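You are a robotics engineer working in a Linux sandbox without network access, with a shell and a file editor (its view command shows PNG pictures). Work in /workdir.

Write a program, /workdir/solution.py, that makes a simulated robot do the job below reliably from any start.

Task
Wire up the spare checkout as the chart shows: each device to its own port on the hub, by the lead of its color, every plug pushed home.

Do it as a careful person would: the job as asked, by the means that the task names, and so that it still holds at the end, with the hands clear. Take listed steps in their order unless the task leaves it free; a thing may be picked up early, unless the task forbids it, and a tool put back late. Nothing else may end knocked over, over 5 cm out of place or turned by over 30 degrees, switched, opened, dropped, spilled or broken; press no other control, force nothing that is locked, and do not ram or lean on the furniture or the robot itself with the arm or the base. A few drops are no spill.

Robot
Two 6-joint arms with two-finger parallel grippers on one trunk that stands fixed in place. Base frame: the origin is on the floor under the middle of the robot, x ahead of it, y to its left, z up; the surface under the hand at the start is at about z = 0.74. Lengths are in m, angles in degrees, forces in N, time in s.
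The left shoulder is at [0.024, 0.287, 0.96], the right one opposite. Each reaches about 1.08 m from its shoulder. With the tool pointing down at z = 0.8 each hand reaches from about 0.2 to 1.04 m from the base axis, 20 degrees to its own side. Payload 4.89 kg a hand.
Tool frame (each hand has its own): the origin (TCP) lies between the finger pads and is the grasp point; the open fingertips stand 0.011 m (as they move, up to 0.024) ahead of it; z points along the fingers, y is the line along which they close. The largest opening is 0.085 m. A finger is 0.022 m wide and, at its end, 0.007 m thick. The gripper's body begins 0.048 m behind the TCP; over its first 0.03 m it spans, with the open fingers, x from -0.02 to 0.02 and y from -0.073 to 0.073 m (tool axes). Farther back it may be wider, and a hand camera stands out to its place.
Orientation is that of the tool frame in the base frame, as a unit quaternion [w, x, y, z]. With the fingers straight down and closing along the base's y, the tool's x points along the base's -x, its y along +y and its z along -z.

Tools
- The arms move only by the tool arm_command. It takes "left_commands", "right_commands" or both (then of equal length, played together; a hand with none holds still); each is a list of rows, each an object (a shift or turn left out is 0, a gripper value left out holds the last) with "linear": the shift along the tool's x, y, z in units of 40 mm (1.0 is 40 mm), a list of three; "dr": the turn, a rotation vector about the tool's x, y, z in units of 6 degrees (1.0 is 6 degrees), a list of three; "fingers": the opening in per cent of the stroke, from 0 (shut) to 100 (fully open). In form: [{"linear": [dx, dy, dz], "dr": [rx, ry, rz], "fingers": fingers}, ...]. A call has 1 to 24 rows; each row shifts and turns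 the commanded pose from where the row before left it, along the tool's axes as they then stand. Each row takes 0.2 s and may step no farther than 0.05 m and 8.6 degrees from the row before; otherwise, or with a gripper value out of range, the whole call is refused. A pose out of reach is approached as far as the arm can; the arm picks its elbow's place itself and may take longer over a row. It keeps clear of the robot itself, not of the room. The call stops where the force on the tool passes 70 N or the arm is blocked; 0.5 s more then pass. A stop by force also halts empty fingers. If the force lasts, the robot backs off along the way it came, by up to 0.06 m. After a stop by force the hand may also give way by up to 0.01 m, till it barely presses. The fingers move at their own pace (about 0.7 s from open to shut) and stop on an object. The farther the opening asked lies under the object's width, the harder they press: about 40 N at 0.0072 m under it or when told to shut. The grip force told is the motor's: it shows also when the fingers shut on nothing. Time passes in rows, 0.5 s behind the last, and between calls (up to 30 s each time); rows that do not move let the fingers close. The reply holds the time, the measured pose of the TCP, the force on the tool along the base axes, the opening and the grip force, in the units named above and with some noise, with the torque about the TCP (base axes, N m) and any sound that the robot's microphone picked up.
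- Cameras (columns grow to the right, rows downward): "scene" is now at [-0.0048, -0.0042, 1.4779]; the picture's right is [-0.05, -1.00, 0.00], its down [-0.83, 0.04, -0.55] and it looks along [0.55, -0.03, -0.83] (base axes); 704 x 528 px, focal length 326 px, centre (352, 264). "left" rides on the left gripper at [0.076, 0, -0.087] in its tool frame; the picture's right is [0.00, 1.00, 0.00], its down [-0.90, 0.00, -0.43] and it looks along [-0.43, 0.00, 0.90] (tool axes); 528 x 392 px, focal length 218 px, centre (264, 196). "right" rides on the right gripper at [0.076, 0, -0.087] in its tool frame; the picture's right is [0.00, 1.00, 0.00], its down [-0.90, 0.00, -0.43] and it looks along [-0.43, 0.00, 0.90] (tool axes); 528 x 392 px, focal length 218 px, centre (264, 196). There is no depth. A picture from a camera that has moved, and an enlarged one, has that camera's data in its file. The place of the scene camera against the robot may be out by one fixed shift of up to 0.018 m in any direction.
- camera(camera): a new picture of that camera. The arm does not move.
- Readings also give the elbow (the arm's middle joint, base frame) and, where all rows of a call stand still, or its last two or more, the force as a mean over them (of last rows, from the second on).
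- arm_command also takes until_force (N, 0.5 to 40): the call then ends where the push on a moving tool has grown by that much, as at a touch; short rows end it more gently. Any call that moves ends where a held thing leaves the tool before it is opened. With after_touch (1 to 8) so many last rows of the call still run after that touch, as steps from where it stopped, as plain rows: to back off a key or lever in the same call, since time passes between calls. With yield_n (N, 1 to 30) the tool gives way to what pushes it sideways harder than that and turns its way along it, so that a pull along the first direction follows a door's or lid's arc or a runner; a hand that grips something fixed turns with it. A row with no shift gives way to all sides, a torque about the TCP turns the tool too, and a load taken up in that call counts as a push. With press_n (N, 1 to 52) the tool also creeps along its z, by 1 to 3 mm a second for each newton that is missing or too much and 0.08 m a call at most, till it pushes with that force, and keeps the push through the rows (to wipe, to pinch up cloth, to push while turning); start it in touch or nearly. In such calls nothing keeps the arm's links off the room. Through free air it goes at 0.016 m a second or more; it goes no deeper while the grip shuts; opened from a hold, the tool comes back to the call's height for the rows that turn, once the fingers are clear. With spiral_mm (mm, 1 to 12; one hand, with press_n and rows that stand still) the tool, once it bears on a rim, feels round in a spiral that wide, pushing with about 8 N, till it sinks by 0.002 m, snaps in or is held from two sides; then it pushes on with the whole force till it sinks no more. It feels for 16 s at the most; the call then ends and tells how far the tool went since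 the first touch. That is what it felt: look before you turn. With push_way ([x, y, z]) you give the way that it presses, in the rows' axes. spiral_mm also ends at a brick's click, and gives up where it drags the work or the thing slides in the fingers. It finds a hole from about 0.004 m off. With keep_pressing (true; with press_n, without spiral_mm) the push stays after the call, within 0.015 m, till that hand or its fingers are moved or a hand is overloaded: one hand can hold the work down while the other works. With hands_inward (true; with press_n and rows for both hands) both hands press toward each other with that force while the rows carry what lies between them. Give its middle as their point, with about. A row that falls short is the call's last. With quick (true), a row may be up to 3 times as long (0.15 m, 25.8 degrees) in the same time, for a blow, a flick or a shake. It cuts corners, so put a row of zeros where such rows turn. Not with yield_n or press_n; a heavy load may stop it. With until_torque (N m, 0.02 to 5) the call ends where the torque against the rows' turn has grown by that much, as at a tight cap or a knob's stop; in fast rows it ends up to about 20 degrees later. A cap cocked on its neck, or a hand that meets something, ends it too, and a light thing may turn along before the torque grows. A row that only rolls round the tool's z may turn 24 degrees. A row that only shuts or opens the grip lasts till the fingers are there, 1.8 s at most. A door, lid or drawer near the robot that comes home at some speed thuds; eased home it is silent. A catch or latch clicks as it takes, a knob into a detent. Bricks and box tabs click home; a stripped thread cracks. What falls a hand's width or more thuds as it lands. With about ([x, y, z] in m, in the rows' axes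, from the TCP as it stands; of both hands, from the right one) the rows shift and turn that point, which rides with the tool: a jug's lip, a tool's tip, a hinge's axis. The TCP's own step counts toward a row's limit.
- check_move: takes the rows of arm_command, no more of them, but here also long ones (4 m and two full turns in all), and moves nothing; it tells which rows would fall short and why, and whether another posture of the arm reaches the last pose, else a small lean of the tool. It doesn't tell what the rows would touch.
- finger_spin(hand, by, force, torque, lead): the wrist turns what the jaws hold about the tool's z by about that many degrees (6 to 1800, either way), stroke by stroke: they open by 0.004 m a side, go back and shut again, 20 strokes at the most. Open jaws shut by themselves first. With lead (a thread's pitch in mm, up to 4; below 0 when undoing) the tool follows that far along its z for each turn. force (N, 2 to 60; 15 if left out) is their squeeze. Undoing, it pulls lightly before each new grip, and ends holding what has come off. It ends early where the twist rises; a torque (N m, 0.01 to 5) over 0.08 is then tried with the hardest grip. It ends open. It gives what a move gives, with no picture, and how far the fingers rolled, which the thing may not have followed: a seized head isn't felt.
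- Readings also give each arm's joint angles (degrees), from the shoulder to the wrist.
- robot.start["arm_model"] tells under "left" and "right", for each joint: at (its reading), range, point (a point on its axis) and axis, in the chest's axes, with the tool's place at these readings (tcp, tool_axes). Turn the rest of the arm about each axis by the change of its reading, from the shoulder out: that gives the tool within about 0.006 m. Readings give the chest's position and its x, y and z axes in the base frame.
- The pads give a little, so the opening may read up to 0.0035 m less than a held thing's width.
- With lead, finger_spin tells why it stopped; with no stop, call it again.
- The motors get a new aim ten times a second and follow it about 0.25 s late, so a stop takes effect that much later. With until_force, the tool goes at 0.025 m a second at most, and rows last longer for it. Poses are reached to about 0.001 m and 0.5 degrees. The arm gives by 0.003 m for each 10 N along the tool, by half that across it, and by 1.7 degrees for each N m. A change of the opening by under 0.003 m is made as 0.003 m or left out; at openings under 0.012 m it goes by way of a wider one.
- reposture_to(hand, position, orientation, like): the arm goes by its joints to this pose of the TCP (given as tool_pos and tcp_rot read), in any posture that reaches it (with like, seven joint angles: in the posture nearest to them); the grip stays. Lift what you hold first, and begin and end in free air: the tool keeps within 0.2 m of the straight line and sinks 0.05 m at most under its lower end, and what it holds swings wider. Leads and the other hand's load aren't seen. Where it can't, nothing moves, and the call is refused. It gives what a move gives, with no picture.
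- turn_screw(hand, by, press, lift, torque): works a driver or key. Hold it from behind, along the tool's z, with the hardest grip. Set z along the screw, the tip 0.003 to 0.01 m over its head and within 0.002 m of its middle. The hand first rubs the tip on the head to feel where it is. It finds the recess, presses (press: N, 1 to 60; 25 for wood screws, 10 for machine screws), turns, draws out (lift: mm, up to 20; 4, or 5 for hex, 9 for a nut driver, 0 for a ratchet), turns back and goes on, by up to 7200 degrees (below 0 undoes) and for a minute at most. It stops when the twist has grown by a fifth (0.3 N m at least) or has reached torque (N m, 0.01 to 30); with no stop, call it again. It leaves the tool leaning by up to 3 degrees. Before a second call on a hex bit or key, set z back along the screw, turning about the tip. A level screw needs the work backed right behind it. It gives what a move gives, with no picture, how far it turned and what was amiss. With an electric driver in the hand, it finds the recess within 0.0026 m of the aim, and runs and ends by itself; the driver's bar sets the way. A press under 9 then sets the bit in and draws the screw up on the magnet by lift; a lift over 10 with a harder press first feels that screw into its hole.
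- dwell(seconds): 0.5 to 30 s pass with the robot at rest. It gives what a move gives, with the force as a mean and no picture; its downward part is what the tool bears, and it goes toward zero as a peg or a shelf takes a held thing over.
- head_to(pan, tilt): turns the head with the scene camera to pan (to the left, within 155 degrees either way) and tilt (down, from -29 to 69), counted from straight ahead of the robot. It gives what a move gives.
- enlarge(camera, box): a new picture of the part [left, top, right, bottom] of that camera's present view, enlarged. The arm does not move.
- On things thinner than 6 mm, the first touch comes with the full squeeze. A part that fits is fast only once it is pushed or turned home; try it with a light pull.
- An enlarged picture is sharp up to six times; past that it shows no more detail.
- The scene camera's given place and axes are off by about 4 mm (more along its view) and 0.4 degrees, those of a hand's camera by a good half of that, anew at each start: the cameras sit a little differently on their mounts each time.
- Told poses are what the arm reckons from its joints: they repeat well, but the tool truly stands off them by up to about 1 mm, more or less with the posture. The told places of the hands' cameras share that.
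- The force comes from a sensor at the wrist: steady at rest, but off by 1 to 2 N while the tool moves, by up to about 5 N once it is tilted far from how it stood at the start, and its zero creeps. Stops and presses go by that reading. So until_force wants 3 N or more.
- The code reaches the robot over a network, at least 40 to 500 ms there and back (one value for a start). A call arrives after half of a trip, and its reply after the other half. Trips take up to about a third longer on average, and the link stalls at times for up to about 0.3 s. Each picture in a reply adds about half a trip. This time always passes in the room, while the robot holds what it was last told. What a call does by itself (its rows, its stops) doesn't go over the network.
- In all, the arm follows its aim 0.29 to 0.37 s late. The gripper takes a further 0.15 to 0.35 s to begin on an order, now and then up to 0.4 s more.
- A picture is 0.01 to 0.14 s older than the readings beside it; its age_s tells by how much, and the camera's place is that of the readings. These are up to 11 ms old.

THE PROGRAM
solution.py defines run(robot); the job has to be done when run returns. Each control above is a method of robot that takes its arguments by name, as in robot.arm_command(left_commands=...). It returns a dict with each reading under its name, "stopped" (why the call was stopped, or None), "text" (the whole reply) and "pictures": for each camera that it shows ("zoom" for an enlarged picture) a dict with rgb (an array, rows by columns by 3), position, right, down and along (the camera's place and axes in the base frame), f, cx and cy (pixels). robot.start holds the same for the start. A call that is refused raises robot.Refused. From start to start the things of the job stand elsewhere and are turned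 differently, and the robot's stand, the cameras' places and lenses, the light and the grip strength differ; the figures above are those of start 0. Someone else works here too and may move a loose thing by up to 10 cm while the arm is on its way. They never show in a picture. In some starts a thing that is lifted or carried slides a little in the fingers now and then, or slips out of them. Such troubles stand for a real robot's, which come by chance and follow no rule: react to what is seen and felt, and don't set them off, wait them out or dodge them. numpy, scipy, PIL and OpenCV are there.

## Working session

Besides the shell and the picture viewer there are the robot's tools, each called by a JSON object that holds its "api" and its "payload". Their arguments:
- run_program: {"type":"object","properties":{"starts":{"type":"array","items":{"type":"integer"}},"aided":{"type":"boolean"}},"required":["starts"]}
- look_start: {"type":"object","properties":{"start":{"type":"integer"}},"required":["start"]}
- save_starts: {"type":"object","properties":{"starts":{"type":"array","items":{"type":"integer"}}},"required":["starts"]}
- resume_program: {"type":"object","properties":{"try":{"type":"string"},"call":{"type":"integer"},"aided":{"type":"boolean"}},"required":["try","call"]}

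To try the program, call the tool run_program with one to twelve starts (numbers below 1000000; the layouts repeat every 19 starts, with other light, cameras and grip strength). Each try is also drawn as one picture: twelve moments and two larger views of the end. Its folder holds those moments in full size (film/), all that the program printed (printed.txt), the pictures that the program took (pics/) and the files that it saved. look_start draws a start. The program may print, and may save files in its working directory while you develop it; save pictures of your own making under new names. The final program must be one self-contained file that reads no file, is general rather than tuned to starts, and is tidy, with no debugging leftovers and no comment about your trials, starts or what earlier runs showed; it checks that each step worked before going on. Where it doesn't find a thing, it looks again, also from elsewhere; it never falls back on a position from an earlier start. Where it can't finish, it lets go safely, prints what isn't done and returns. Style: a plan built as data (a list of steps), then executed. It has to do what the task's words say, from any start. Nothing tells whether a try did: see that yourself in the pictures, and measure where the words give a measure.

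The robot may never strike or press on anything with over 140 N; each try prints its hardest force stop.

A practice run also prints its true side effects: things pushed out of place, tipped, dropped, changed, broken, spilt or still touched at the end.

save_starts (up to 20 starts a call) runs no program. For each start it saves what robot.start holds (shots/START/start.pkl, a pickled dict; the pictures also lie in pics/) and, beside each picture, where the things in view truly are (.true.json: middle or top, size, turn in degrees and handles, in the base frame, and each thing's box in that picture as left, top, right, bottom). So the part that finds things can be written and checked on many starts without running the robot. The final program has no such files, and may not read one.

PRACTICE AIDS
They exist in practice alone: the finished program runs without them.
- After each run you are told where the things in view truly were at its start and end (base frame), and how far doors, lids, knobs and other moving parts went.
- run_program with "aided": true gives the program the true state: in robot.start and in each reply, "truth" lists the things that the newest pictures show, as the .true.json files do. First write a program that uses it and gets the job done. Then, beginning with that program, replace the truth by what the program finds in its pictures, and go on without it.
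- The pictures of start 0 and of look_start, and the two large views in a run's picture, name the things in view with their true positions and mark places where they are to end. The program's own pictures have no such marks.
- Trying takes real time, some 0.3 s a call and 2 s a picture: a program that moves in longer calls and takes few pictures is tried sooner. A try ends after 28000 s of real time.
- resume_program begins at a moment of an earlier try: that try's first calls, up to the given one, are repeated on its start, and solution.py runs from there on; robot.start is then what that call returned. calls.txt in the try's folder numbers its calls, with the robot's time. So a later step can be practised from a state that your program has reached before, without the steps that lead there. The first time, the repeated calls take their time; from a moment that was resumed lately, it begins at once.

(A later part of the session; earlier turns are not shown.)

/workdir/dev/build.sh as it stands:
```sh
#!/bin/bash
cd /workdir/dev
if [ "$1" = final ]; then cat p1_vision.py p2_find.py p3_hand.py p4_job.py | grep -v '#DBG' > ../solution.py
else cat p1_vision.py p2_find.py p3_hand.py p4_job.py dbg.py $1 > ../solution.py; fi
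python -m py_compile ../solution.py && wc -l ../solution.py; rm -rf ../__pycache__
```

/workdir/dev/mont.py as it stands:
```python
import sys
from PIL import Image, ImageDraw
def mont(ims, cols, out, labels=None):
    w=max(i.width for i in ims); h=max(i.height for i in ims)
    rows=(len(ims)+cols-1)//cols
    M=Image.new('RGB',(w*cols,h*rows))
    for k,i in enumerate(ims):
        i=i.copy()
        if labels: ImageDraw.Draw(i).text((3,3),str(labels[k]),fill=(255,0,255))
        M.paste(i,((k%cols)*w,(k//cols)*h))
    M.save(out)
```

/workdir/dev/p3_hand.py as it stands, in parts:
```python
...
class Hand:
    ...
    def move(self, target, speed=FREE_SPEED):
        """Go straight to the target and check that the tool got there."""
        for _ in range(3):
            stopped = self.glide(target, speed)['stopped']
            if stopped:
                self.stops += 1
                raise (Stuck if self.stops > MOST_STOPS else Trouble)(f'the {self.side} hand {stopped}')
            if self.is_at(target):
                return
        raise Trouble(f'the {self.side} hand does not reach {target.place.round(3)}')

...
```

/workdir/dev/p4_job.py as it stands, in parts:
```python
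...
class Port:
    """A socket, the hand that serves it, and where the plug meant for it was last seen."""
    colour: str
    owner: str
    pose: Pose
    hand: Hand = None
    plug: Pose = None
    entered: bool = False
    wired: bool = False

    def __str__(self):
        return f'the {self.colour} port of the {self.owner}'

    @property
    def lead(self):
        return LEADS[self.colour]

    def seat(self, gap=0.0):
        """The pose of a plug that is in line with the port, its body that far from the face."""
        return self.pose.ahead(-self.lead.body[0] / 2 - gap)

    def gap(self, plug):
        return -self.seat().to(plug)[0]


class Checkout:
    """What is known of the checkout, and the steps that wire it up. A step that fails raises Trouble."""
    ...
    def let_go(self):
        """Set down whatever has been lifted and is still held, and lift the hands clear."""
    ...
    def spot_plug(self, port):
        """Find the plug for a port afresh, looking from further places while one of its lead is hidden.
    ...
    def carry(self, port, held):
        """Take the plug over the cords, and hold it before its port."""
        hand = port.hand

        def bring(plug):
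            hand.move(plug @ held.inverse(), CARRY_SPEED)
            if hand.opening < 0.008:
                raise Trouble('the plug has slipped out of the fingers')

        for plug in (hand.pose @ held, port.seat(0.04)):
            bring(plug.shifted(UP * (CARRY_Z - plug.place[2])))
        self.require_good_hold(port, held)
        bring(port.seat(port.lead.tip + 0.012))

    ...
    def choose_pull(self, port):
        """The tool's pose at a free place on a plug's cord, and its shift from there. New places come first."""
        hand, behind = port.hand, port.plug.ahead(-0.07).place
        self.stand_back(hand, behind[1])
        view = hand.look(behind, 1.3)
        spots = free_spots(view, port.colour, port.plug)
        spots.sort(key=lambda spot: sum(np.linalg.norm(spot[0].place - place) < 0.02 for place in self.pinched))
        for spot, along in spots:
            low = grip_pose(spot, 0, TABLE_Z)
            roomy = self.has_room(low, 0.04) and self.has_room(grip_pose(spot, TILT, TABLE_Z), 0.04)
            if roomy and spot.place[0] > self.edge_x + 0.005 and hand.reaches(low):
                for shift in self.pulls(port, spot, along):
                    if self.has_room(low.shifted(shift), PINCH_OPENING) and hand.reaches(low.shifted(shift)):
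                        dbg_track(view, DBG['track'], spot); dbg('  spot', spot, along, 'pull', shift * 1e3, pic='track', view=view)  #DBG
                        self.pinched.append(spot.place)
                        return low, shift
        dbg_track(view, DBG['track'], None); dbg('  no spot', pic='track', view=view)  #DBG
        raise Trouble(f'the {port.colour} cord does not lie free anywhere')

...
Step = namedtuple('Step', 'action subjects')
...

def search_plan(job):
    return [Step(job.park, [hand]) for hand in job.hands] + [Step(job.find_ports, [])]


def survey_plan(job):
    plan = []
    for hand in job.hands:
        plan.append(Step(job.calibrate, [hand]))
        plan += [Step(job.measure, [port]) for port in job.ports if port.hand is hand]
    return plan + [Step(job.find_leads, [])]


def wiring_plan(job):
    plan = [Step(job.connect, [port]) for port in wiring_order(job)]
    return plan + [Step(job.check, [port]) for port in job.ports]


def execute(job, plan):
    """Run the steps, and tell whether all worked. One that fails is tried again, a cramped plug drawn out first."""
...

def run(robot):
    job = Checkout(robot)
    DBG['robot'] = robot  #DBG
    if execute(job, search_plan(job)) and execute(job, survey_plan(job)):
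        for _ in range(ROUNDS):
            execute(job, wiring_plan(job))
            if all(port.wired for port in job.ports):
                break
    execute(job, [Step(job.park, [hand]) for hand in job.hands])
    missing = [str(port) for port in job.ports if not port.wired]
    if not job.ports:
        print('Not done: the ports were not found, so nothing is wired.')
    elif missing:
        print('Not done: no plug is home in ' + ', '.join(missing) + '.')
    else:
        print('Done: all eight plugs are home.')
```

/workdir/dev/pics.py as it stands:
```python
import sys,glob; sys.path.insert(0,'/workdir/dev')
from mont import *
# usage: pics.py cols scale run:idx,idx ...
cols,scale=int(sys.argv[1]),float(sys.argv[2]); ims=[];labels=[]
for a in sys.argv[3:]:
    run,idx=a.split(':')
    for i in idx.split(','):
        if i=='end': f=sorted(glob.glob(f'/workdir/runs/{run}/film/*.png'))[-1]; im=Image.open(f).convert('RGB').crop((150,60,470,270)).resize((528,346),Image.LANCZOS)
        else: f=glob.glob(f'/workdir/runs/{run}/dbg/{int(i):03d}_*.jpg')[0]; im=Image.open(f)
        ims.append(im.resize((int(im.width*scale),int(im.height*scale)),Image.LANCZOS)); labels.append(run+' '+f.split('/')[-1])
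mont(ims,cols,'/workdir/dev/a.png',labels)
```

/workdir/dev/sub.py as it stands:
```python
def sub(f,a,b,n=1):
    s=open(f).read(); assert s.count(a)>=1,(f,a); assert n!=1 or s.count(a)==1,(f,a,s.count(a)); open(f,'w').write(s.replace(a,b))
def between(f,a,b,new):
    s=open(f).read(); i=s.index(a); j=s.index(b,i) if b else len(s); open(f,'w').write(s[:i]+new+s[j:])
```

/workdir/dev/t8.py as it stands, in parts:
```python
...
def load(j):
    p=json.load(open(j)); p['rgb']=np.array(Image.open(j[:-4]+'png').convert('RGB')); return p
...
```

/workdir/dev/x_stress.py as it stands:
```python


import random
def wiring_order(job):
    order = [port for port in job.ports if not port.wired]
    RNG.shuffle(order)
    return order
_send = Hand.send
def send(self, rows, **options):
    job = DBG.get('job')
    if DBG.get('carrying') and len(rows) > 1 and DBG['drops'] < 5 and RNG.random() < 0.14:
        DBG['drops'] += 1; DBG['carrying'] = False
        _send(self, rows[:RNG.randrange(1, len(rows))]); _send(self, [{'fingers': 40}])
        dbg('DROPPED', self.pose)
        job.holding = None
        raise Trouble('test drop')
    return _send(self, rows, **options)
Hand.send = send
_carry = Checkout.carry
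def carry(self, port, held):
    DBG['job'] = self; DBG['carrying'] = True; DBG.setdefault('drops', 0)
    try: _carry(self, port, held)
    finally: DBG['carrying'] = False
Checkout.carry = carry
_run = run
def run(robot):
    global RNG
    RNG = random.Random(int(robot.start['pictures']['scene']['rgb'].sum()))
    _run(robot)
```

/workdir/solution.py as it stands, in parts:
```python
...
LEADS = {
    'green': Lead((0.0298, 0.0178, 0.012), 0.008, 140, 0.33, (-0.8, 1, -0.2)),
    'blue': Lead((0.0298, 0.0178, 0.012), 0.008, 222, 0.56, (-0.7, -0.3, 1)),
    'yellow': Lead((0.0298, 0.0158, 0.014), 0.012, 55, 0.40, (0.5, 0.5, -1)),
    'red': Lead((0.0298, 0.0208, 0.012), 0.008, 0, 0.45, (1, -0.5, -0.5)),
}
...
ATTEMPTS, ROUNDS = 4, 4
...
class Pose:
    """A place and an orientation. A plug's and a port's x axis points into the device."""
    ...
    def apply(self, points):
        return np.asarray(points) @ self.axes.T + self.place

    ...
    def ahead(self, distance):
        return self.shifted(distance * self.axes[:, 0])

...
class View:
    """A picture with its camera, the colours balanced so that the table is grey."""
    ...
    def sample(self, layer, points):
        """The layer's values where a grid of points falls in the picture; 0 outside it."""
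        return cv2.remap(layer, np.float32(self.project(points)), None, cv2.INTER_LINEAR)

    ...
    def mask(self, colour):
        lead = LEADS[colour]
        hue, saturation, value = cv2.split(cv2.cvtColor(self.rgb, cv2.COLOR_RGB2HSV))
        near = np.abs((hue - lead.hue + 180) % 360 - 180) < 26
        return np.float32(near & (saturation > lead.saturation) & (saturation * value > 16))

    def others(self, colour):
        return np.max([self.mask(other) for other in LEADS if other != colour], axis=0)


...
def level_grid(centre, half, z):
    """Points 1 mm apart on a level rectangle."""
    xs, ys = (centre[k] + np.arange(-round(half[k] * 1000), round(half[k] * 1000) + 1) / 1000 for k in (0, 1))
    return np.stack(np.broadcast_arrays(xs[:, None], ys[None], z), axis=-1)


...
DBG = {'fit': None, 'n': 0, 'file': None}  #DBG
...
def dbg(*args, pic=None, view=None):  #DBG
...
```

```bash
cd /workdir/dev; python - <<'E'
from sub import *
f='p4_job.py'
sub(f,"hand, behind = port.hand, port.plug.ahead(-0.07).place","hand, behind = port.hand, (port.plug or self.spot_plug(port)).ahead(-0.07).place")
sub(f,'''        """Take the plug over the cords, and hold it before its port."""
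        hand = port.hand
''','''        """Take the plug over the cords, and hold it before its port."""
        hand, port.plug = port.hand, None
''')
sub(f,"and where the plug meant for it was last seen.","and where the plug meant for it was last seen lying.")
between(f,"def run(robot):","    missing = [",'''def work(job):
    if execute(job, search_plan(job)) and execute(job, survey_plan(job)):
        for _ in range(ROUNDS):
            execute(job, wiring_plan(job))
            if all(port.wired for port in job.ports):
                break
    execute(job, parking_plan(job))


def run(robot):
    job = Checkout(robot)
    DBG['robot'] = robot  #DBG
    try:
        work(job)
    except Stuck as stuck:
        print(f'Stopped: {stuck}')
        with contextlib.suppress(Stuck, Trouble, robot.Refused):
            job.let_go()
''')
sub(f,'''def search_plan(job):
    return [Step(job.park, [hand]) for hand in job.hands] + [Step(job.find_ports, [])]
''','''def parking_plan(job):
    return [Step(job.park, [hand]) for hand in job.hands]


def search_plan(job):
    return parking_plan(job) + [Step(job.find_ports, [])]
''')
E
./build.sh final; awk 'length>120' ../solution.py; ./build.sh x_stress.py
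```

```text
1171 ../solution.py
1260 ../solution.py
```

{"api": "run_program", "payload": {"starts": [43,62,72]}}

```text
start 43: the program ran to its end; ended at 869 s after 707 calls; force stops 0; side effects: none; picture: runs/025_start43/film.png
truly, at the start (base frame, m): green lead middle [0.366, 0.143, 0.743]; green plug middle [0.455, 0.064, 0.746], turned -105.0 degrees; green plug middle [0.483, 0.164, 0.746], turned -105.0 degrees; blue lead middle [0.309, -0.014, 0.743]; blue plug middle [0.379, -0.111, 0.746], turned -118.0 degrees; blue plug middle [0.428, -0.019, 0.746], turned -118.0 degrees; yellow lead middle [0.386, -0.055, 0.748]; yellow plug middle [0.503, -0.043, 0.747], turned -110.0 degrees; yellow plug middle [0.467, -0.141, 0.747], turned -110.0 degrees; red lead middle [0.365, -0.243, 0.743]; red plug middle [0.478, -0.206, 0.746], turned -98.0 degrees; red plug middle [0.464, -0.309, 0.746], turned -98.0 degrees; wiring chart middle [0.807, 0.059, 0.873], turned -96.0 degrees
truly, at the end (base frame, m): green lead middle [0.438, 0.157, 0.755]; green plug middle [0.532, 0.049, 0.772], turned -90.0 degrees; green plug middle [0.532, 0.265, 0.772], turned -90.0 degrees; blue lead middle [0.448, 0.068, 0.758]; blue plug middle [0.532, 0.146, 0.772], turned -90.0 degrees; blue plug middle [0.532, 0.003, 0.772], turned -90.0 degrees; yellow lead middle [0.431, -0.114, 0.755]; yellow plug middle [0.534, -0.043, 0.772], turned -90.0 degrees; yellow plug middle [0.534, -0.188, 0.772], turned -90.0 degrees; red lead middle [0.437, -0.196, 0.757]; red plug middle [0.532, -0.089, 0.772], turned -90.0 degrees; red plug middle [0.532, -0.303, 0.772], turned -90.0 degrees; machine lid middle [0.398, 0.48, 0.755], turned 90.0 degrees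; globe middle [0.548, 0.505, 0.788], turned 90.0 degrees; lock knob middle [0.463, 0.61, 0.75], turned 90.0 degrees; sealing ring middle [0.343, 0.615, 0.746], turned 90.0 degrees
connect: another cord lies on the blue plug
connect: test drop
connect: another cord lies on the blue plug
connect: test drop
connect: test drop
connect: something lies in the way of the fingers
connect: test drop
connect: test drop
Done: all eight plugs are home.

start 62: the program ran to its end; ended at 1008 s after 791 calls; force stops 1, the hardest at 70 N; side effects: none; picture: runs/025_start62/film.png
truly, at the start (base frame, m): green lead middle [0.366, 0.143, 0.743]; green plug middle [0.455, 0.064, 0.746], turned -105.0 degrees; green plug middle [0.483, 0.165, 0.746], turned -105.0 degrees; blue lead middle [0.309, -0.014, 0.743]; blue plug middle [0.379, -0.111, 0.746], turned -118.0 degrees; blue plug middle [0.428, -0.019, 0.746], turned -118.0 degrees; yellow lead middle [0.386, -0.055, 0.748]; yellow plug middle [0.503, -0.043, 0.747], turned -110.0 degrees; yellow plug middle [0.467, -0.141, 0.747], turned -110.0 degrees; red lead middle [0.365, -0.243, 0.743]; red plug middle [0.479, -0.206, 0.746], turned -98.0 degrees; red plug middle [0.465, -0.309, 0.746], turned -98.0 degrees; wiring chart middle [0.807, 0.06, 0.873], turned -96.0 degrees; gumball refill jar middle [0.828, 0.41, 0.815], turned -102.0 degrees; globe middle [0.548, 0.505, 0.788], turned 90.0 degrees
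truly, at the end (base frame, m): green lead middle [0.439, 0.15, 0.757]; green plug middle [0.532, 0.049, 0.772], turned -91.0 degrees; green plug middle [0.532, 0.265, 0.772], turned -90.0 degrees; blue lead middle [0.429, 0.071, 0.754]; blue plug middle [0.532, 0.003, 0.772], turned -90.0 degrees; blue plug middle [0.532, 0.146, 0.772], turned -89.0 degrees; yellow lead middle [0.432, -0.118, 0.755]; yellow plug middle [0.534, -0.043, 0.772], turned -90.0 degrees; yellow plug middle [0.534, -0.188, 0.772], turned -90.0 degrees; red lead middle [0.437, -0.195, 0.758]; red plug middle [0.532, -0.089, 0.772], turned -90.0 degrees; red plug middle [0.533, -0.303, 0.772], turned -90.0 degrees; machine lid middle [0.398, 0.48, 0.755], turned 90.0 degrees; globe middle [0.548, 0.505, 0.788], turned 90.0 degrees; lock knob middle [0.463, 0.61, 0.75], turned 90.0 degrees; sealing ring middle [0.343, 0.615, 0.746], turned 90.0 degrees
connect: test drop
connect: the left hand stopped in row 10 (left hand): the held thing left the tool; the commanded pose is now the measured one
connect: the blue plug does not lie flat
connect: something lies in the way of the fingers
draw_out: the fingers do not shut on the green cord alone
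connect: something lies in the way of the fingers
draw_out: the fingers do not shut on the green cord alone
connect: something lies in the way of the fingers
connect: the hand has no room at the yellow plug
connect: something lies in the way of the fingers
draw_out: the yellow cord does not lie free anywhere
connect: test drop
connect: test drop
Done: all eight plugs are home.

start 72: the program ran to its end; ended at 964 s after 658 calls; force stops 0; side effects: none; picture: runs/025_start72/film.png
truly, at the start (base frame, m): green lead middle [0.362, 0.194, 0.744]; green plug middle [0.48, 0.183, 0.746], turned -71.0 degrees; green plug middle [0.446, 0.281, 0.746], turned -69.0 degrees; blue lead middle [0.344, 0.128, 0.743]; blue plug middle [0.41, 0.029, 0.746], turned -121.0 degrees; blue plug middle [0.464, 0.117, 0.746], turned -119.0 degrees; yellow lead middle [0.358, -0.099, 0.743]; yellow plug middle [0.477, -0.08, 0.747], turned -107.0 degrees; yellow plug middle [0.447, -0.18, 0.747], turned -107.0 degrees; red lead middle [0.374, -0.261, 0.743]; red plug middle [0.493, -0.26, 0.746], turned -115.0 degrees; red plug middle [0.448, -0.354, 0.746], turned -115.0 degrees; wiring chart middle [0.795, -0.07, 0.873], turned -95.0 degrees
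truly, at the end (base frame, m): green lead middle [0.437, 0.15, 0.761]; green plug middle [0.532, 0.049, 0.772], turned -90.0 degrees; green plug middle [0.532, 0.265, 0.772], turned -89.0 degrees; blue lead middle [0.442, 0.066, 0.759]; blue plug middle [0.532, 0.003, 0.772], turned -90.0 degrees; blue plug middle [0.532, 0.146, 0.772], turned -90.0 degrees; yellow lead middle [0.43, -0.118, 0.753]; yellow plug middle [0.534, -0.043, 0.772], turned -90.0 degrees; yellow plug middle [0.534, -0.188, 0.772], turned -90.0 degrees; red lead middle [0.439, -0.197, 0.757]; red plug middle [0.532, -0.089, 0.773], turned -88.0 degrees; red plug middle [0.532, -0.303, 0.772], turned -90.0 degrees; machine lid middle [0.398, 0.48, 0.755], turned 90.0 degrees; globe middle [0.548, 0.505, 0.788], turned 90.0 degrees; lock knob middle [0.463, 0.61, 0.75], turned 90.0 degrees; sealing ring middle [0.343, 0.615, 0.746], turned 90.0 degrees
connect: test drop
connect: test drop
connect: test drop
connect: test drop
connect: test drop
connect: the right hand stopped in row 1 (right hand): the held thing left the tool; the commanded pose is now the measured one
connect: the plug has slipped out of the fingers
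connect: something lies in the way of the fingers
Done: all eight plugs are home.
```

```bash
cd /workdir; grep -B9 -A6 'passed its limit' runs/025_start62/dbg.txt | cut -c1-230; echo ------; grep -B7 -A22 'stopped: .*held thing' runs/025_start72/dbg.txt | grep -v '    tip\|ease' | cut -c1-200 | head -40; grep -rhoE 'stopped in row [0-9]+ \((left|right) hand\): [a-z ]{10,45}' runs/*/dbg.txt | sed -E 's/.*: //' | sort | uniq -c
```

```text
    ease [-8.40 1.12 -0.40] [528.2 49.5 793.3 | -179.9 14.8 -179.7]
    ease [-6.40 0.41 -1.00] [528.2 49.5 793.3 | -179.9 14.8 -179.7]
    ease [-3.40 0.11 -1.50] [528.2 49.5 793.3 | -179.9 14.9 -179.7]
  in port the green port of the hub [0.20 -0.51 0.05 -0.36 0.14 0.19] 0.8859 <15>
STEP connect the blue port of the device 4
 <16>
  loose blue (([428.8 -18.7 746.5 | 0.0 0.0 -30.0] 0.9436) ([380.8 -108.7 746.5 | 0.0 0.0 -22.5] 0.8737))
examine blue [428.8 -18.5 747.2 | -0.1 1.5 -27.9] 1 0.003229 <17>
  down [0.04 0.03 1.24 -0.31 -0.05 -0.15] [0.50 -0.20 -1.20]
  stopped: stopped in row 1 (left hand): the force on the tool passed its limit at 70 N (the readings are from after the  [424.5 -16.2 769.4 | -179.9 12.9 151.7] [0.10 0.70 -0.10]
  shut 0.0289 [0.10 0.70 -0.10]
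  shut 0.0181 [0.00 0.30 -1.30]
  in hand [7.82 0.90 1.33 0.40 0.85 -0.13] 0.9014 <18>
DROPPED [424.6 -16.1 785.7 | 180.0 13.4 152.0]
TROUBLE test drop
STEP connect the blue port of the device 3
------
 <53>
  loose yellow (([445.3 -179.1 747.5 | 0.0 0.0 -15.0] 0.9916) ([475.3 -80.1 747.5 | 0.0 0.0 -15.0] 0.9823))
examine yellow [475.7 -80.0 747.5 | -0.3 -0.1 -16.8] 1 0 <54>
  down [0.31 0.25 -0.75 0.53 -0.35 0.10] [1.80 -0.20 2.50]
  shut 0.016 [-2.10 1.40 8.10]
  in hand [-2.51 0.38 2.76 0.06 -6.57 0.66] 0.9859 <55>
  covered 0.01865
  stopped: stopped in row 1 (right hand): the held thing left the tool; the commanded pose is now the measured one [468.0 -77.9 777.6 | -179.9 15.0 163.0] [-0.90 0.20 -1.50]
TROUBLE the right hand stopped in row 1 (right hand): the held thing left the tool; the commanded pose is now the measured one
STEP connect the yellow port of the hub 3
 <56>
  loose yellow (([473.3 -80.1 747.5 | 0.0 0.0 -15.0] 0.99) ([448.3 -180.1 747.5 | 0.0 0.0 -15.0] 0.9836))
examine yellow [472.5 -79.8 747.3 | 0.2 0.5 -17.6] 0.9468 0.01357 <57>
  down [-1.20 0.80 -0.30 -0.02 0.07 0.02] [1.30 -0.10 2.30]
  shut 0.016 [0.90 0.20 1.80]
  in hand [-1.13 0.54 0.75 -0.02 0.07 0.53] 0.9545 <58>
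  in hand [0.35 0.06 -0.01 0.15 2.35 -0.22] 0.9841 <59>
     14 it sank and bears again
    161 the force on the tool changed by as much as w
     20 the force on the tool passed its limit at 
     13 the held thing left the tool
```

```bash
cd /workdir; for f in runs/*/dbg.txt; do grep -B2 'stopped: .*passed its limit' $f | grep -v '^--' | sed -E 's/the force on the tool passed its limit//; s/\(the readings.*\[([^]]*)\] \[/[/' | cut -c1-95 | awk -v f=$(basename $(dirname $f)) '{print f": "$0}'; done | grep -v 022_start43 | head -50; echo; grep -c 'stopped: .*held thing' runs/*/dbg.txt | grep -v ':0'; python dev/pics.py 3 0.8 025_start62:17,18 025_start72:55
```

```text
020_start34:   covered 0.09328
020_start34: TROUBLE another cord is caught in the fingers with the yellow plug
020_start34:   stopped: stopped in row 1 (right hand):  at 70 N [-2.40 0.20 2.40]
025_start62: examine blue [428.8 -18.5 747.2 | -0.1 1.5 -27.9] 1 0.003229 <17>
025_start62:   down [0.04 0.03 1.24 -0.31 -0.05 -0.15] [0.50 -0.20 -1.20]
025_start62:   stopped: stopped in row 1 (left hand):  at 70 N [0.10 0.70 -0.10]

runs/009_start14/dbg.txt:1
runs/009_start8/dbg.txt:1
runs/010_start34/dbg.txt:1
runs/013_start46/dbg.txt:2
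runs/025_start62/dbg.txt:1
runs/025_start72/dbg.txt:1
```

View /workdir/dev/a.png

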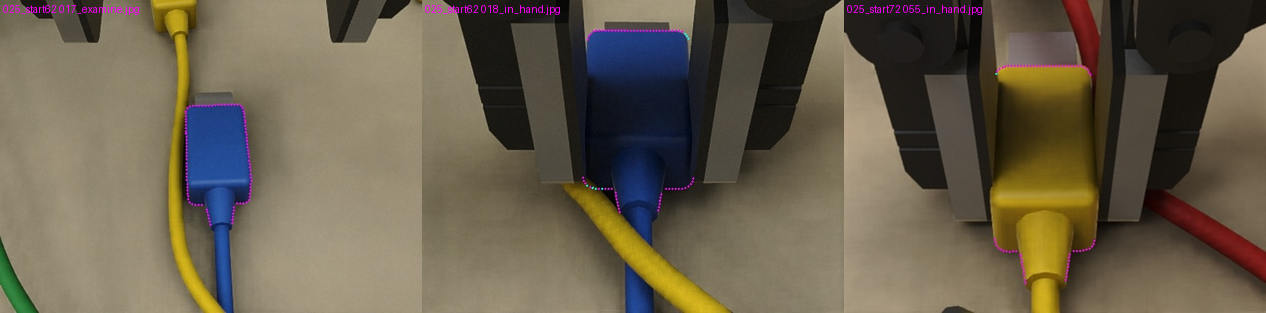

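```bash
cd /workdir; cat > dev/flank.py <<'E'
import re,glob,pickle,numpy as np,importlib.util,sys
from scipy.spatial.transform import Rotation
spec=importlib.util.spec_from_file_location('s','/workdir/solution.py'); s=importlib.util.module_from_spec(spec); spec.loader.exec_module(s)
def flank(view,colour,plug):
    half=s.LEADS[colour].body[1]/2
    patch=s.level_grid((0,0),(s.PAD_HALF,half+0.0125),-0.003)
    pts=plug.apply(patch); side=np.abs(patch[...,1])>half+0.003
    o=view.sample(view.others(colour),pts); own=view.sample(view.mask(colour),pts)*side
    return o.mean(),own.mean()
rows=[]
for f in sorted(glob.glob('runs/01[368]_*/dbg.txt')+glob.glob('runs/02[025]_*/dbg.txt')):
    run=f.split('/')[1]
    for blk in open(f).read().split('STEP ')[1:]:
        m=re.search(r'examine (\w+) \[(.*?) \| (.*?)\] (\S+) (\S+) <(\d+)>',blk)
        if not m or '  down' not in blk: continue
        plug=s.Pose(np.array(m[2].split(),float)/1e3,Rotation.from_euler('xyz',np.array(m[3].split(),float),degrees=True).as_matrix())
        v=s.View(*pickle.load(open(f'runs/{run}/dbg/{int(m[6]):03d}.pkl','rb')))
        o,own=flank(v,m[1],plug)
        down=float(re.search(r'  down \[\S+ \S+ (\S+)',blk)[1]); shuts=re.findall(r'  shut (\S+)',blk)
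        hands=re.findall(r'  in hand \[(.*?)\]',blk)
        tr=re.search(r'TROUBLE (.*)',blk); push=[float(x) for x in re.findall(r'tip \[.*?\] \[(\S+)',blk)]
        swing=[abs(float(h.split()[4])) for h in hands[1:2]]
        rows.append((o+own,run,m[6],m[1],round(o,3),round(own,3),down,shuts,swing,-min(push or [0]),(tr[1][-58:] if tr else '')[:44], 'LIMIT' if 'its limit' in blk else '', 'LEFT' if 'held thing' in blk else ''))
print(len(rows),'picks; flanked',sum(r[0]>0.01 for r in rows))
for r in sorted(rows,reverse=True):
    if r[0]>0.004 or len(r[7])!=1 or r[6]<-2.2 or (r[10] and 'test' not in r[10]): print(*r[1:])
E
python dev/flank.py; rm -rf __pycache__
```

```text
455 picks; flanked 144
013_start41 27 blue 0.11 0.142 -10.44 [] [] 0 something lies in the way of the fingers  
020_start5 60 yellow 0.118 0.093 0.06 ['0.0164'] [] 0 another cord is caught in the fingers with t  
025_start62 57 blue 0.108 0.093 -1.39 ['0.0181'] [0.49] 23.8   
016_start62 47 blue 0.129 0.071 0.83 ['0.0204', '0.0181'] [0.21] 20.2   
020_start5 57 yellow 0.116 0.076 -0.91 ['0.016'] [] 0 test drop  
018_start6 32 yellow 0.073 0.113 -7.94 [] [] 0 something lies in the way of the fingers  
022_start34 61 yellow 0.084 0.097 -2.13 ['0.0159'] [0.11] 18.6   
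022_start34 79 blue 0.181 0.0 -11.23 [] [] 0 something lies in the way of the fingers  
013_start41 23 blue 0.108 0.069 -10.44 [] [] 0 something lies in the way of the fingers  
016_start58 47 green 0.102 0.07 -2.28 ['0.0179'] [0.98] 17.8   
013_start43 100 yellow 0.163 0.0 -10.62 [] [] 0 something lies in the way of the fingers  
013_start43 104 yellow 0.161 0.0 -11.1 [] [] 0 something lies in the way of the fingers  
022_start34 75 blue 0.159 0.0 -11.34 [] [] 0 something lies in the way of the fingers  
013_start43 144 yellow 0.091 0.067 -0.97 ['0.016'] [0.49] 11.41   
013_start43 112 yellow 0.154 0.0 -11.07 [] [] 0 something lies in the way of the fingers  
013_start43 108 yellow 0.154 0.0 -10.79 [] [] 0 something lies in the way of the fingers  
013_start43 114 blue 0.111 0.042 -13.06 [] [] 0 something lies in the way of the fingers  
022_start43 117 yellow 0.106 0.041 -0.64 ['0.0141', '0.0141'] [] 0 the fingers do not shut on the yellow plug a  
022_start34 54 green 0.048 0.093 -11.33 [] [] 0 something lies in the way of the fingers  
020_start24 87 yellow 0.091 0.05 -0.68 ['0.016'] [0.23] 9.3   
018_start10 58 green 0.089 0.05 -2.24 ['0.018'] [] 0 test drop  
025_start62 50 green 0.065 0.07 -4.32 ['0.0181'] [0.63] 12.5   
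022_start34 50 green 0.131 0.0 -11.49 [] [] 0 something lies in the way of the fingers  
022_start43 42 green 0.125 0.0 0.43 ['0.0181'] [0.12] 17.8   
013_start53 57 blue 0.0 0.125 -4.68 ['0.018'] [3.05] 17.3   
025_start72 62 blue 0.094 0.03 -3.43 ['0.0189'] [] 0 the plug has slipped out of the fingers  
022_start43 109 yellow 0.11 0.012 -1.1 ['0.0177'] [] 0 the fingers do not shut on the yellow plug a  
022_start34 71 blue 0.12 0.0 -11.39 [] [] 0 something lies in the way of the fingers  
020_start24 37 yellow 0.0 0.119 -0.42 ['0.016'] [] 0 test drop  
025_start72 65 blue 0.114 0.0 -9.08 [] [] 0 something lies in the way of the fingers  
020_start24 40 yellow 0.0 0.111 -0.12 ['0.016'] [] 0 test drop  
020_start25 58 yellow 0.013 0.096 -2.65 ['0.016'] [0.07] 11.4   
025_start43 47 red 0.107 0.0 -11.75 [] [] 0 something lies in the way of the fingers  
022_start34 27 red 0.102 0.0 -1.18 ['0.0207'] [] 0 test drop  
025_start62 70 yellow 0.003 0.098 -10.48 [] [] 0 something lies in the way of the fingers  
020_start34 41 green 0.002 0.097 -3.96 ['0'] [] 0 the green plug is no longer where it was see  
022_start43 68 yellow 0.0 0.098 0.22 ['0.016'] [0.13] 10.71   
022_start34 30 red 0.098 0.0 -1.16 ['0.0207'] [0.51] 21.9   
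020_start5 46 yellow 0.0 0.098 0.04 ['0.016'] [0.0] 11.6   
020_start24 64 yellow 0.0 0.098 0.7 ['0.016'] [] 0 test drop  
020_start24 47 yellow 0.0 0.098 -0.33 ['0.016'] [] 0 test drop  
016_start67 32 yellow 0.0 0.097 0.08 ['0.016'] [0.22] 14.2   
025_start62 20 blue 0.097 0.0 -0.68 ['0.0181'] [] 0  left the tool; the commanded pose is now th  LEFT
016_start63 27 yellow 0.018 0.076 -3.06 ['0.016'] [0.17] 24.4   
020_start24 20 blue 0.093 0.0 -0.55 ['0.0184'] [1.72] 17.1   
013_start41 20 blue 0.093 0.0 -1.35 ['0.0181'] [] 0 test drop  
025_start62 17 blue 0.092 0.0 1.24 ['0.0289', '0.0181'] [] 0 test drop LIMIT 
013_start48 58 green 0.0 0.092 -0.36 ['0.0181'] [0.48] 15.5   
016_start67 52 green 0.0 0.092 -0.67 ['0.018'] [0.5] 11.9   
020_start5 22 blue 0.092 0.0 -1.32 ['0.018'] [0.13] 16.4   
022_start53 52 blue 0.0 0.09 0.45 ['0.018'] [] 0 test drop  
013_start48 63 yellow 0.09 0.0 0.2 ['0.016'] [0.41] 15.4   
013_start43 12 blue 0.09 0.0 -0.59 ['0.0181'] [0.41] 12.1   
022_start43 12 blue 0.09 0.0 -0.38 ['0.0181'] [0.1] 14.4   
022_start34 56 yellow 0.089 0.0 -0.81 ['0.0165'] [] 0 another cord is caught in the fingers with t  
013_start43 29 blue 0.0 0.088 -0.07 ['0.0181'] [] 0 test drop  
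016_start67 37 green 0.088 0.0 -1.8 ['0.018'] [0.04] 21.9   
020_start24 55 blue 0.0 0.087 -0.54 ['0.018'] [0.94] 21.0   
022_start29 30 green 0.085 0.0 -1.52 ['0.0182'] [0.29] 18.51   
018_start6 36 yellow 0.039 0.046 -0.39 ['0.0159'] [2.36] 21.9   
025_start43 81 blue 0.0 0.084 0.17 ['0.0181'] [0.12] 12.79   
025_start62 44 green 0.084 0.0 -16.65 [] [] 0 something lies in the way of the fingers  
025_start62 47 green 0.084 0.0 -16.32 [] [] 0 something lies in the way of the fingers  
025_start62 36 red 0.083 0.0 -2.69 ['0.0207'] [0.65] 31.1   
022_start43 26 blue 0.0 0.083 0.31 ['0.0181'] [] 0 test drop  
016_start65 27 yellow 0.0 0.082 0.3 ['0.016'] [0.16] 15.3   
022_start29 35 green 0.0 0.08 0.71 ['0.0182'] [] 0 test drop  
025_start62 31 yellow 0.0 0.078 -0.43 ['0.0159'] [0.02] 17.3   
020_start25 53 yellow 0.005 0.071 -1.7 ['0.016'] [0.3] 19.8   
020_start24 67 yellow 0.0 0.075 -0.88 ['0.0164'] [0.51] 18.2   
025_start62 73 yellow 0.002 0.073 -0.62 ['0.0159'] [] 0 test drop  
020_start16 57 green 0.0 0.072 0.41 ['0.0179'] [0.17] 20.2   
013_start50 58 green 0.0 0.072 -0.5 ['0.0179'] [0.43] 23.29   
020_start5 35 blue 0.0 0.071 -0.23 ['0.018'] [] 0 test drop  
020_start5 65 yellow 0.0 0.071 0.58 ['0.016'] [] 0 test drop  
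020_start81 58 blue 0.0 0.07 0.47 ['0.0179'] [] 0 test drop  
022_start34 115 green 0.0 0.07 -0.62 ['0.018'] [1.61] 22.8   
025_start72 68 blue 0.0 0.07 0.06 ['0.0181'] [5.11] 25.1   
020_start25 39 green 0.0 0.07 -0.14 ['0.018'] [1.06] 23.5   
016_start61 50 green 0.0 0.07 -0.18 ['0.018'] [0.13] 11.6   
020_start81 61 blue 0.0 0.069 -0.83 ['0.0179'] [0.45] 14.61   
018_start81 95 blue 0.0 0.069 -0.51 ['0.0179'] [0.08] 11.91   
018_start12 52 green 0.0 0.069 0.99 ['0.0179'] [0.25] 12.1   
020_start15 57 green 0.015 0.053 -2.84 ['0.0179'] [0.1] 11.9   
013_start43 122 blue 0.067 0.0 -0.39 ['0.0181'] [1.83] 14.2   
020_start34 43 green 0.003 0.062 -1.2 ['0.018'] [] 0 test drop  
022_start43 163 yellow 0.0 0.064 -0.0 ['0.0144', '0.0152'] [] 0 the yellow plug does not show between the fi  
018_start12 49 green 0.0 0.064 -0.11 ['0.0179'] [] 0 test drop  
020_start25 63 red 0.0 0.064 0.19 ['0.0212'] [0.22] 29.7   
016_start65 22 red 0.0 0.064 -0.17 ['0.0208'] [0.04] 19.4   
013_start46 52 red 0.0 0.063 0.06 ['0.0207'] [0.3] 16.9   
018_start10 48 red 0.0 0.063 0.12 ['0.0208'] [0.54] 30.9   
018_start1 51 green 0.001 0.059 -2.44 ['0.018'] [1.19] 11.1   
020_start15 33 red 0.0 0.06 -0.93 ['0.0207'] [0.07] 31.89   
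018_start6 61 red 0.0 0.059 -0.13 ['0.0208'] [] 0 test drop  
020_start11 35 red 0.058 0.0 -1.29 ['0.0207'] [0.85] 20.5   
025_start62 41 green 0.052 0.0 -16.7 [] [] 0 something lies in the way of the fingers  
016_start65 42 blue 0.0 0.051 0.0 ['0.0179'] [0.05] 22.1   
020_start34 61 red 0.0 0.05 0.11 ['0.0207'] [0.25] 28.2   
018_start6 48 green 0.0 0.047 0.7 ['0.0181'] [] 0 test drop  
016_start72 27 red 0.0 0.046 -0.57 ['0.0208'] [0.2] 22.4   
025_start72 49 green 0.0 0.046 0.06 ['0.0181'] [0.53] 14.9   
022_start53 22 green 0.0 0.046 -0.03 ['0.018'] [] 0 test drop  
020_start11 56 green 0.0 0.046 -0.1 ['0.0179'] [] 0 test drop  
018_start4 53 green 0.0 0.046 -0.01 ['0.018'] [0.36] 17.6   
016_start69 47 green 0.0 0.046 -0.61 ['0.0181'] [0.46] 18.7   
013_start53 28 green 0.0 0.045 -0.08 ['0.018'] [0.1] 10.2   
020_start5 51 green 0.0 0.044 -0.46 ['0.018'] [8.84] 15.1   
018_start6 27 yellow 0.043 0.0 -3.08 ['0.0159'] [0.59] 17.1   
020_start15 30 red 0.0 0.043 -0.66 ['0.0207'] [] 0 test drop  
018_start6 64 red 0.0 0.043 -0.54 ['0.0208'] [] 0 test drop  
025_start72 20 red 0.0 0.043 0.8 ['0.0208'] [] 0 test drop  
020_start11 43 red 0.0 0.043 -0.7 ['0.0207'] [] 0 test drop  
018_start1 36 red 0.0 0.043 -0.1 ['0.0208'] [2.18] 25.21   
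020_start16 52 red 0.0 0.043 -0.91 ['0.0213'] [0.13] 21.5   
025_start72 23 red 0.0 0.043 -0.45 ['0.0208'] [] 0 test drop  
025_start43 66 red 0.0 0.043 1.1 ['0.0207'] [0.08] 13.31   
020_start11 40 red 0.0 0.043 -0.16 ['0.0207'] [] 0 test drop  
016_start71 28 red 0.0 0.043 0.07 ['0.0207'] [3.28] 30.3   
016_start63 17 red 0.0 0.043 0.14 ['0.0208'] [0.05] 17.99   
022_start34 88 red 0.0 0.043 0.22 ['0.0207'] [0.46] 26.1   
025_start62 62 red 0.0 0.042 -0.51 ['0.0207'] [0.34] 23.0   
013_start50 37 red 0.0 0.042 -0.02 ['0.0208'] [0.18] 16.7   
013_start48 50 red 0.0 0.042 -1.0 ['0.0213'] [] 0 test drop  
025_start43 31 blue 0.0 0.042 0.04 ['0.0181'] [] 0 test drop  
018_start6 41 green 0.042 0.0 0.01 ['0.0181'] [] 0 test drop  
020_start81 49 red 0.0 0.041 0.79 ['0.0208'] [0.2] 25.7   
025_start72 57 yellow 0.041 0.0 -0.3 ['0.016'] [2.35] 14.9   
020_start34 51 yellow 0.041 0.0 -3.1 ['0.0159'] [] 0 another cord is caught in the fingers with t LIMIT 
013_start48 23 green 0.04 0.0 -1.45 ['0.0181'] [0.2] 13.4   
016_start61 17 red 0.0 0.04 0.65 ['0.0208'] [0.15] 17.3   
013_start48 53 red 0.0 0.038 -0.04 ['0.0213'] [0.08] 12.1   
016_start68 47 red 0.0 0.038 0.82 ['0.0208'] [0.02] 33.6   
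018_start4 64 red 0.0 0.038 -1.17 ['0.0208'] [0.03] 19.32   
013_start43 136 yellow 0.012 0.024 -2.02 ['0.0141'] [] 0 the fingers do not shut on the yellow plug a  
013_start43 43 red 0.0 0.035 -0.9 ['0.0207'] [] 0 test drop  
013_start43 46 red 0.0 0.032 -0.38 ['0.0207'] [0.3] 14.6   
013_start43 59 green 0.03 0.0 -0.58 ['0.0181'] [1.93] 18.3   
013_start41 29 blue 0.0 0.029 -6.83 [] [] 0 something lies in the way of the fingers  
013_start46 42 yellow 0.0 0.029 -0.69 ['0.0159'] [0.24] 15.7   
018_start81 74 red 0.0 0.029 0.13 ['0.0208'] [0.3] 29.1   
013_start41 47 red 0.0 0.017 -8.82 [] [] 0 something lies in the way of the fingers  
020_start25 34 green 0.017 0.0 -0.11 ['0.018'] [0.16] 18.4   
020_start25 46 yellow 0.014 0.0 -0.8 ['0.016'] [] 0 test drop  
022_start43 47 green 0.002 0.0 -15.27 [] [] 0 something lies in the way of the fingers  
020_start81 68 green 0.0 0.0 -16.52 [] [] 0 something lies in the way of the fingers  
025_start72 54 yellow 0.0 0.0 -0.75 ['0.016'] [] 0  left the tool; the commanded pose is now th  LEFT
020_start81 40 red 0.0 0.0 -11.03 [] [] 0 something lies in the way of the fingers  
020_start24 28 green 0.0 0.0 -6.07 [] [] 0 something lies in the way of the fingers  
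013_start46 39 yellow 0.0 0.0 -0.38 ['0.0156'] [] 0  left the tool; the commanded pose is now th  LEFT
```

```bash
cd /workdir/dev; python - <<'E'
from sub import *
sub('p3_hand.py',"""                self.stops += 1
""","""                slipped = 'held thing' in stopped
                self.stops += not slipped
""")
E
./build.sh final; awk 'length>120' ../solution.py; grep -c -i 'dbg' ../solution.py; cp ../solution.py final_v3.py; python -c "print([(s,s%19) for s in (100,105,110,99,101,107,111,96,103,106,108,109)])"
```

```text
1172 ../solution.py
0
[(100, 5), (105, 10), (110, 15), (99, 4), (101, 6), (107, 12), (111, 16), (96, 1), (103, 8), (106, 11), (108, 13), (109, 14)]
```

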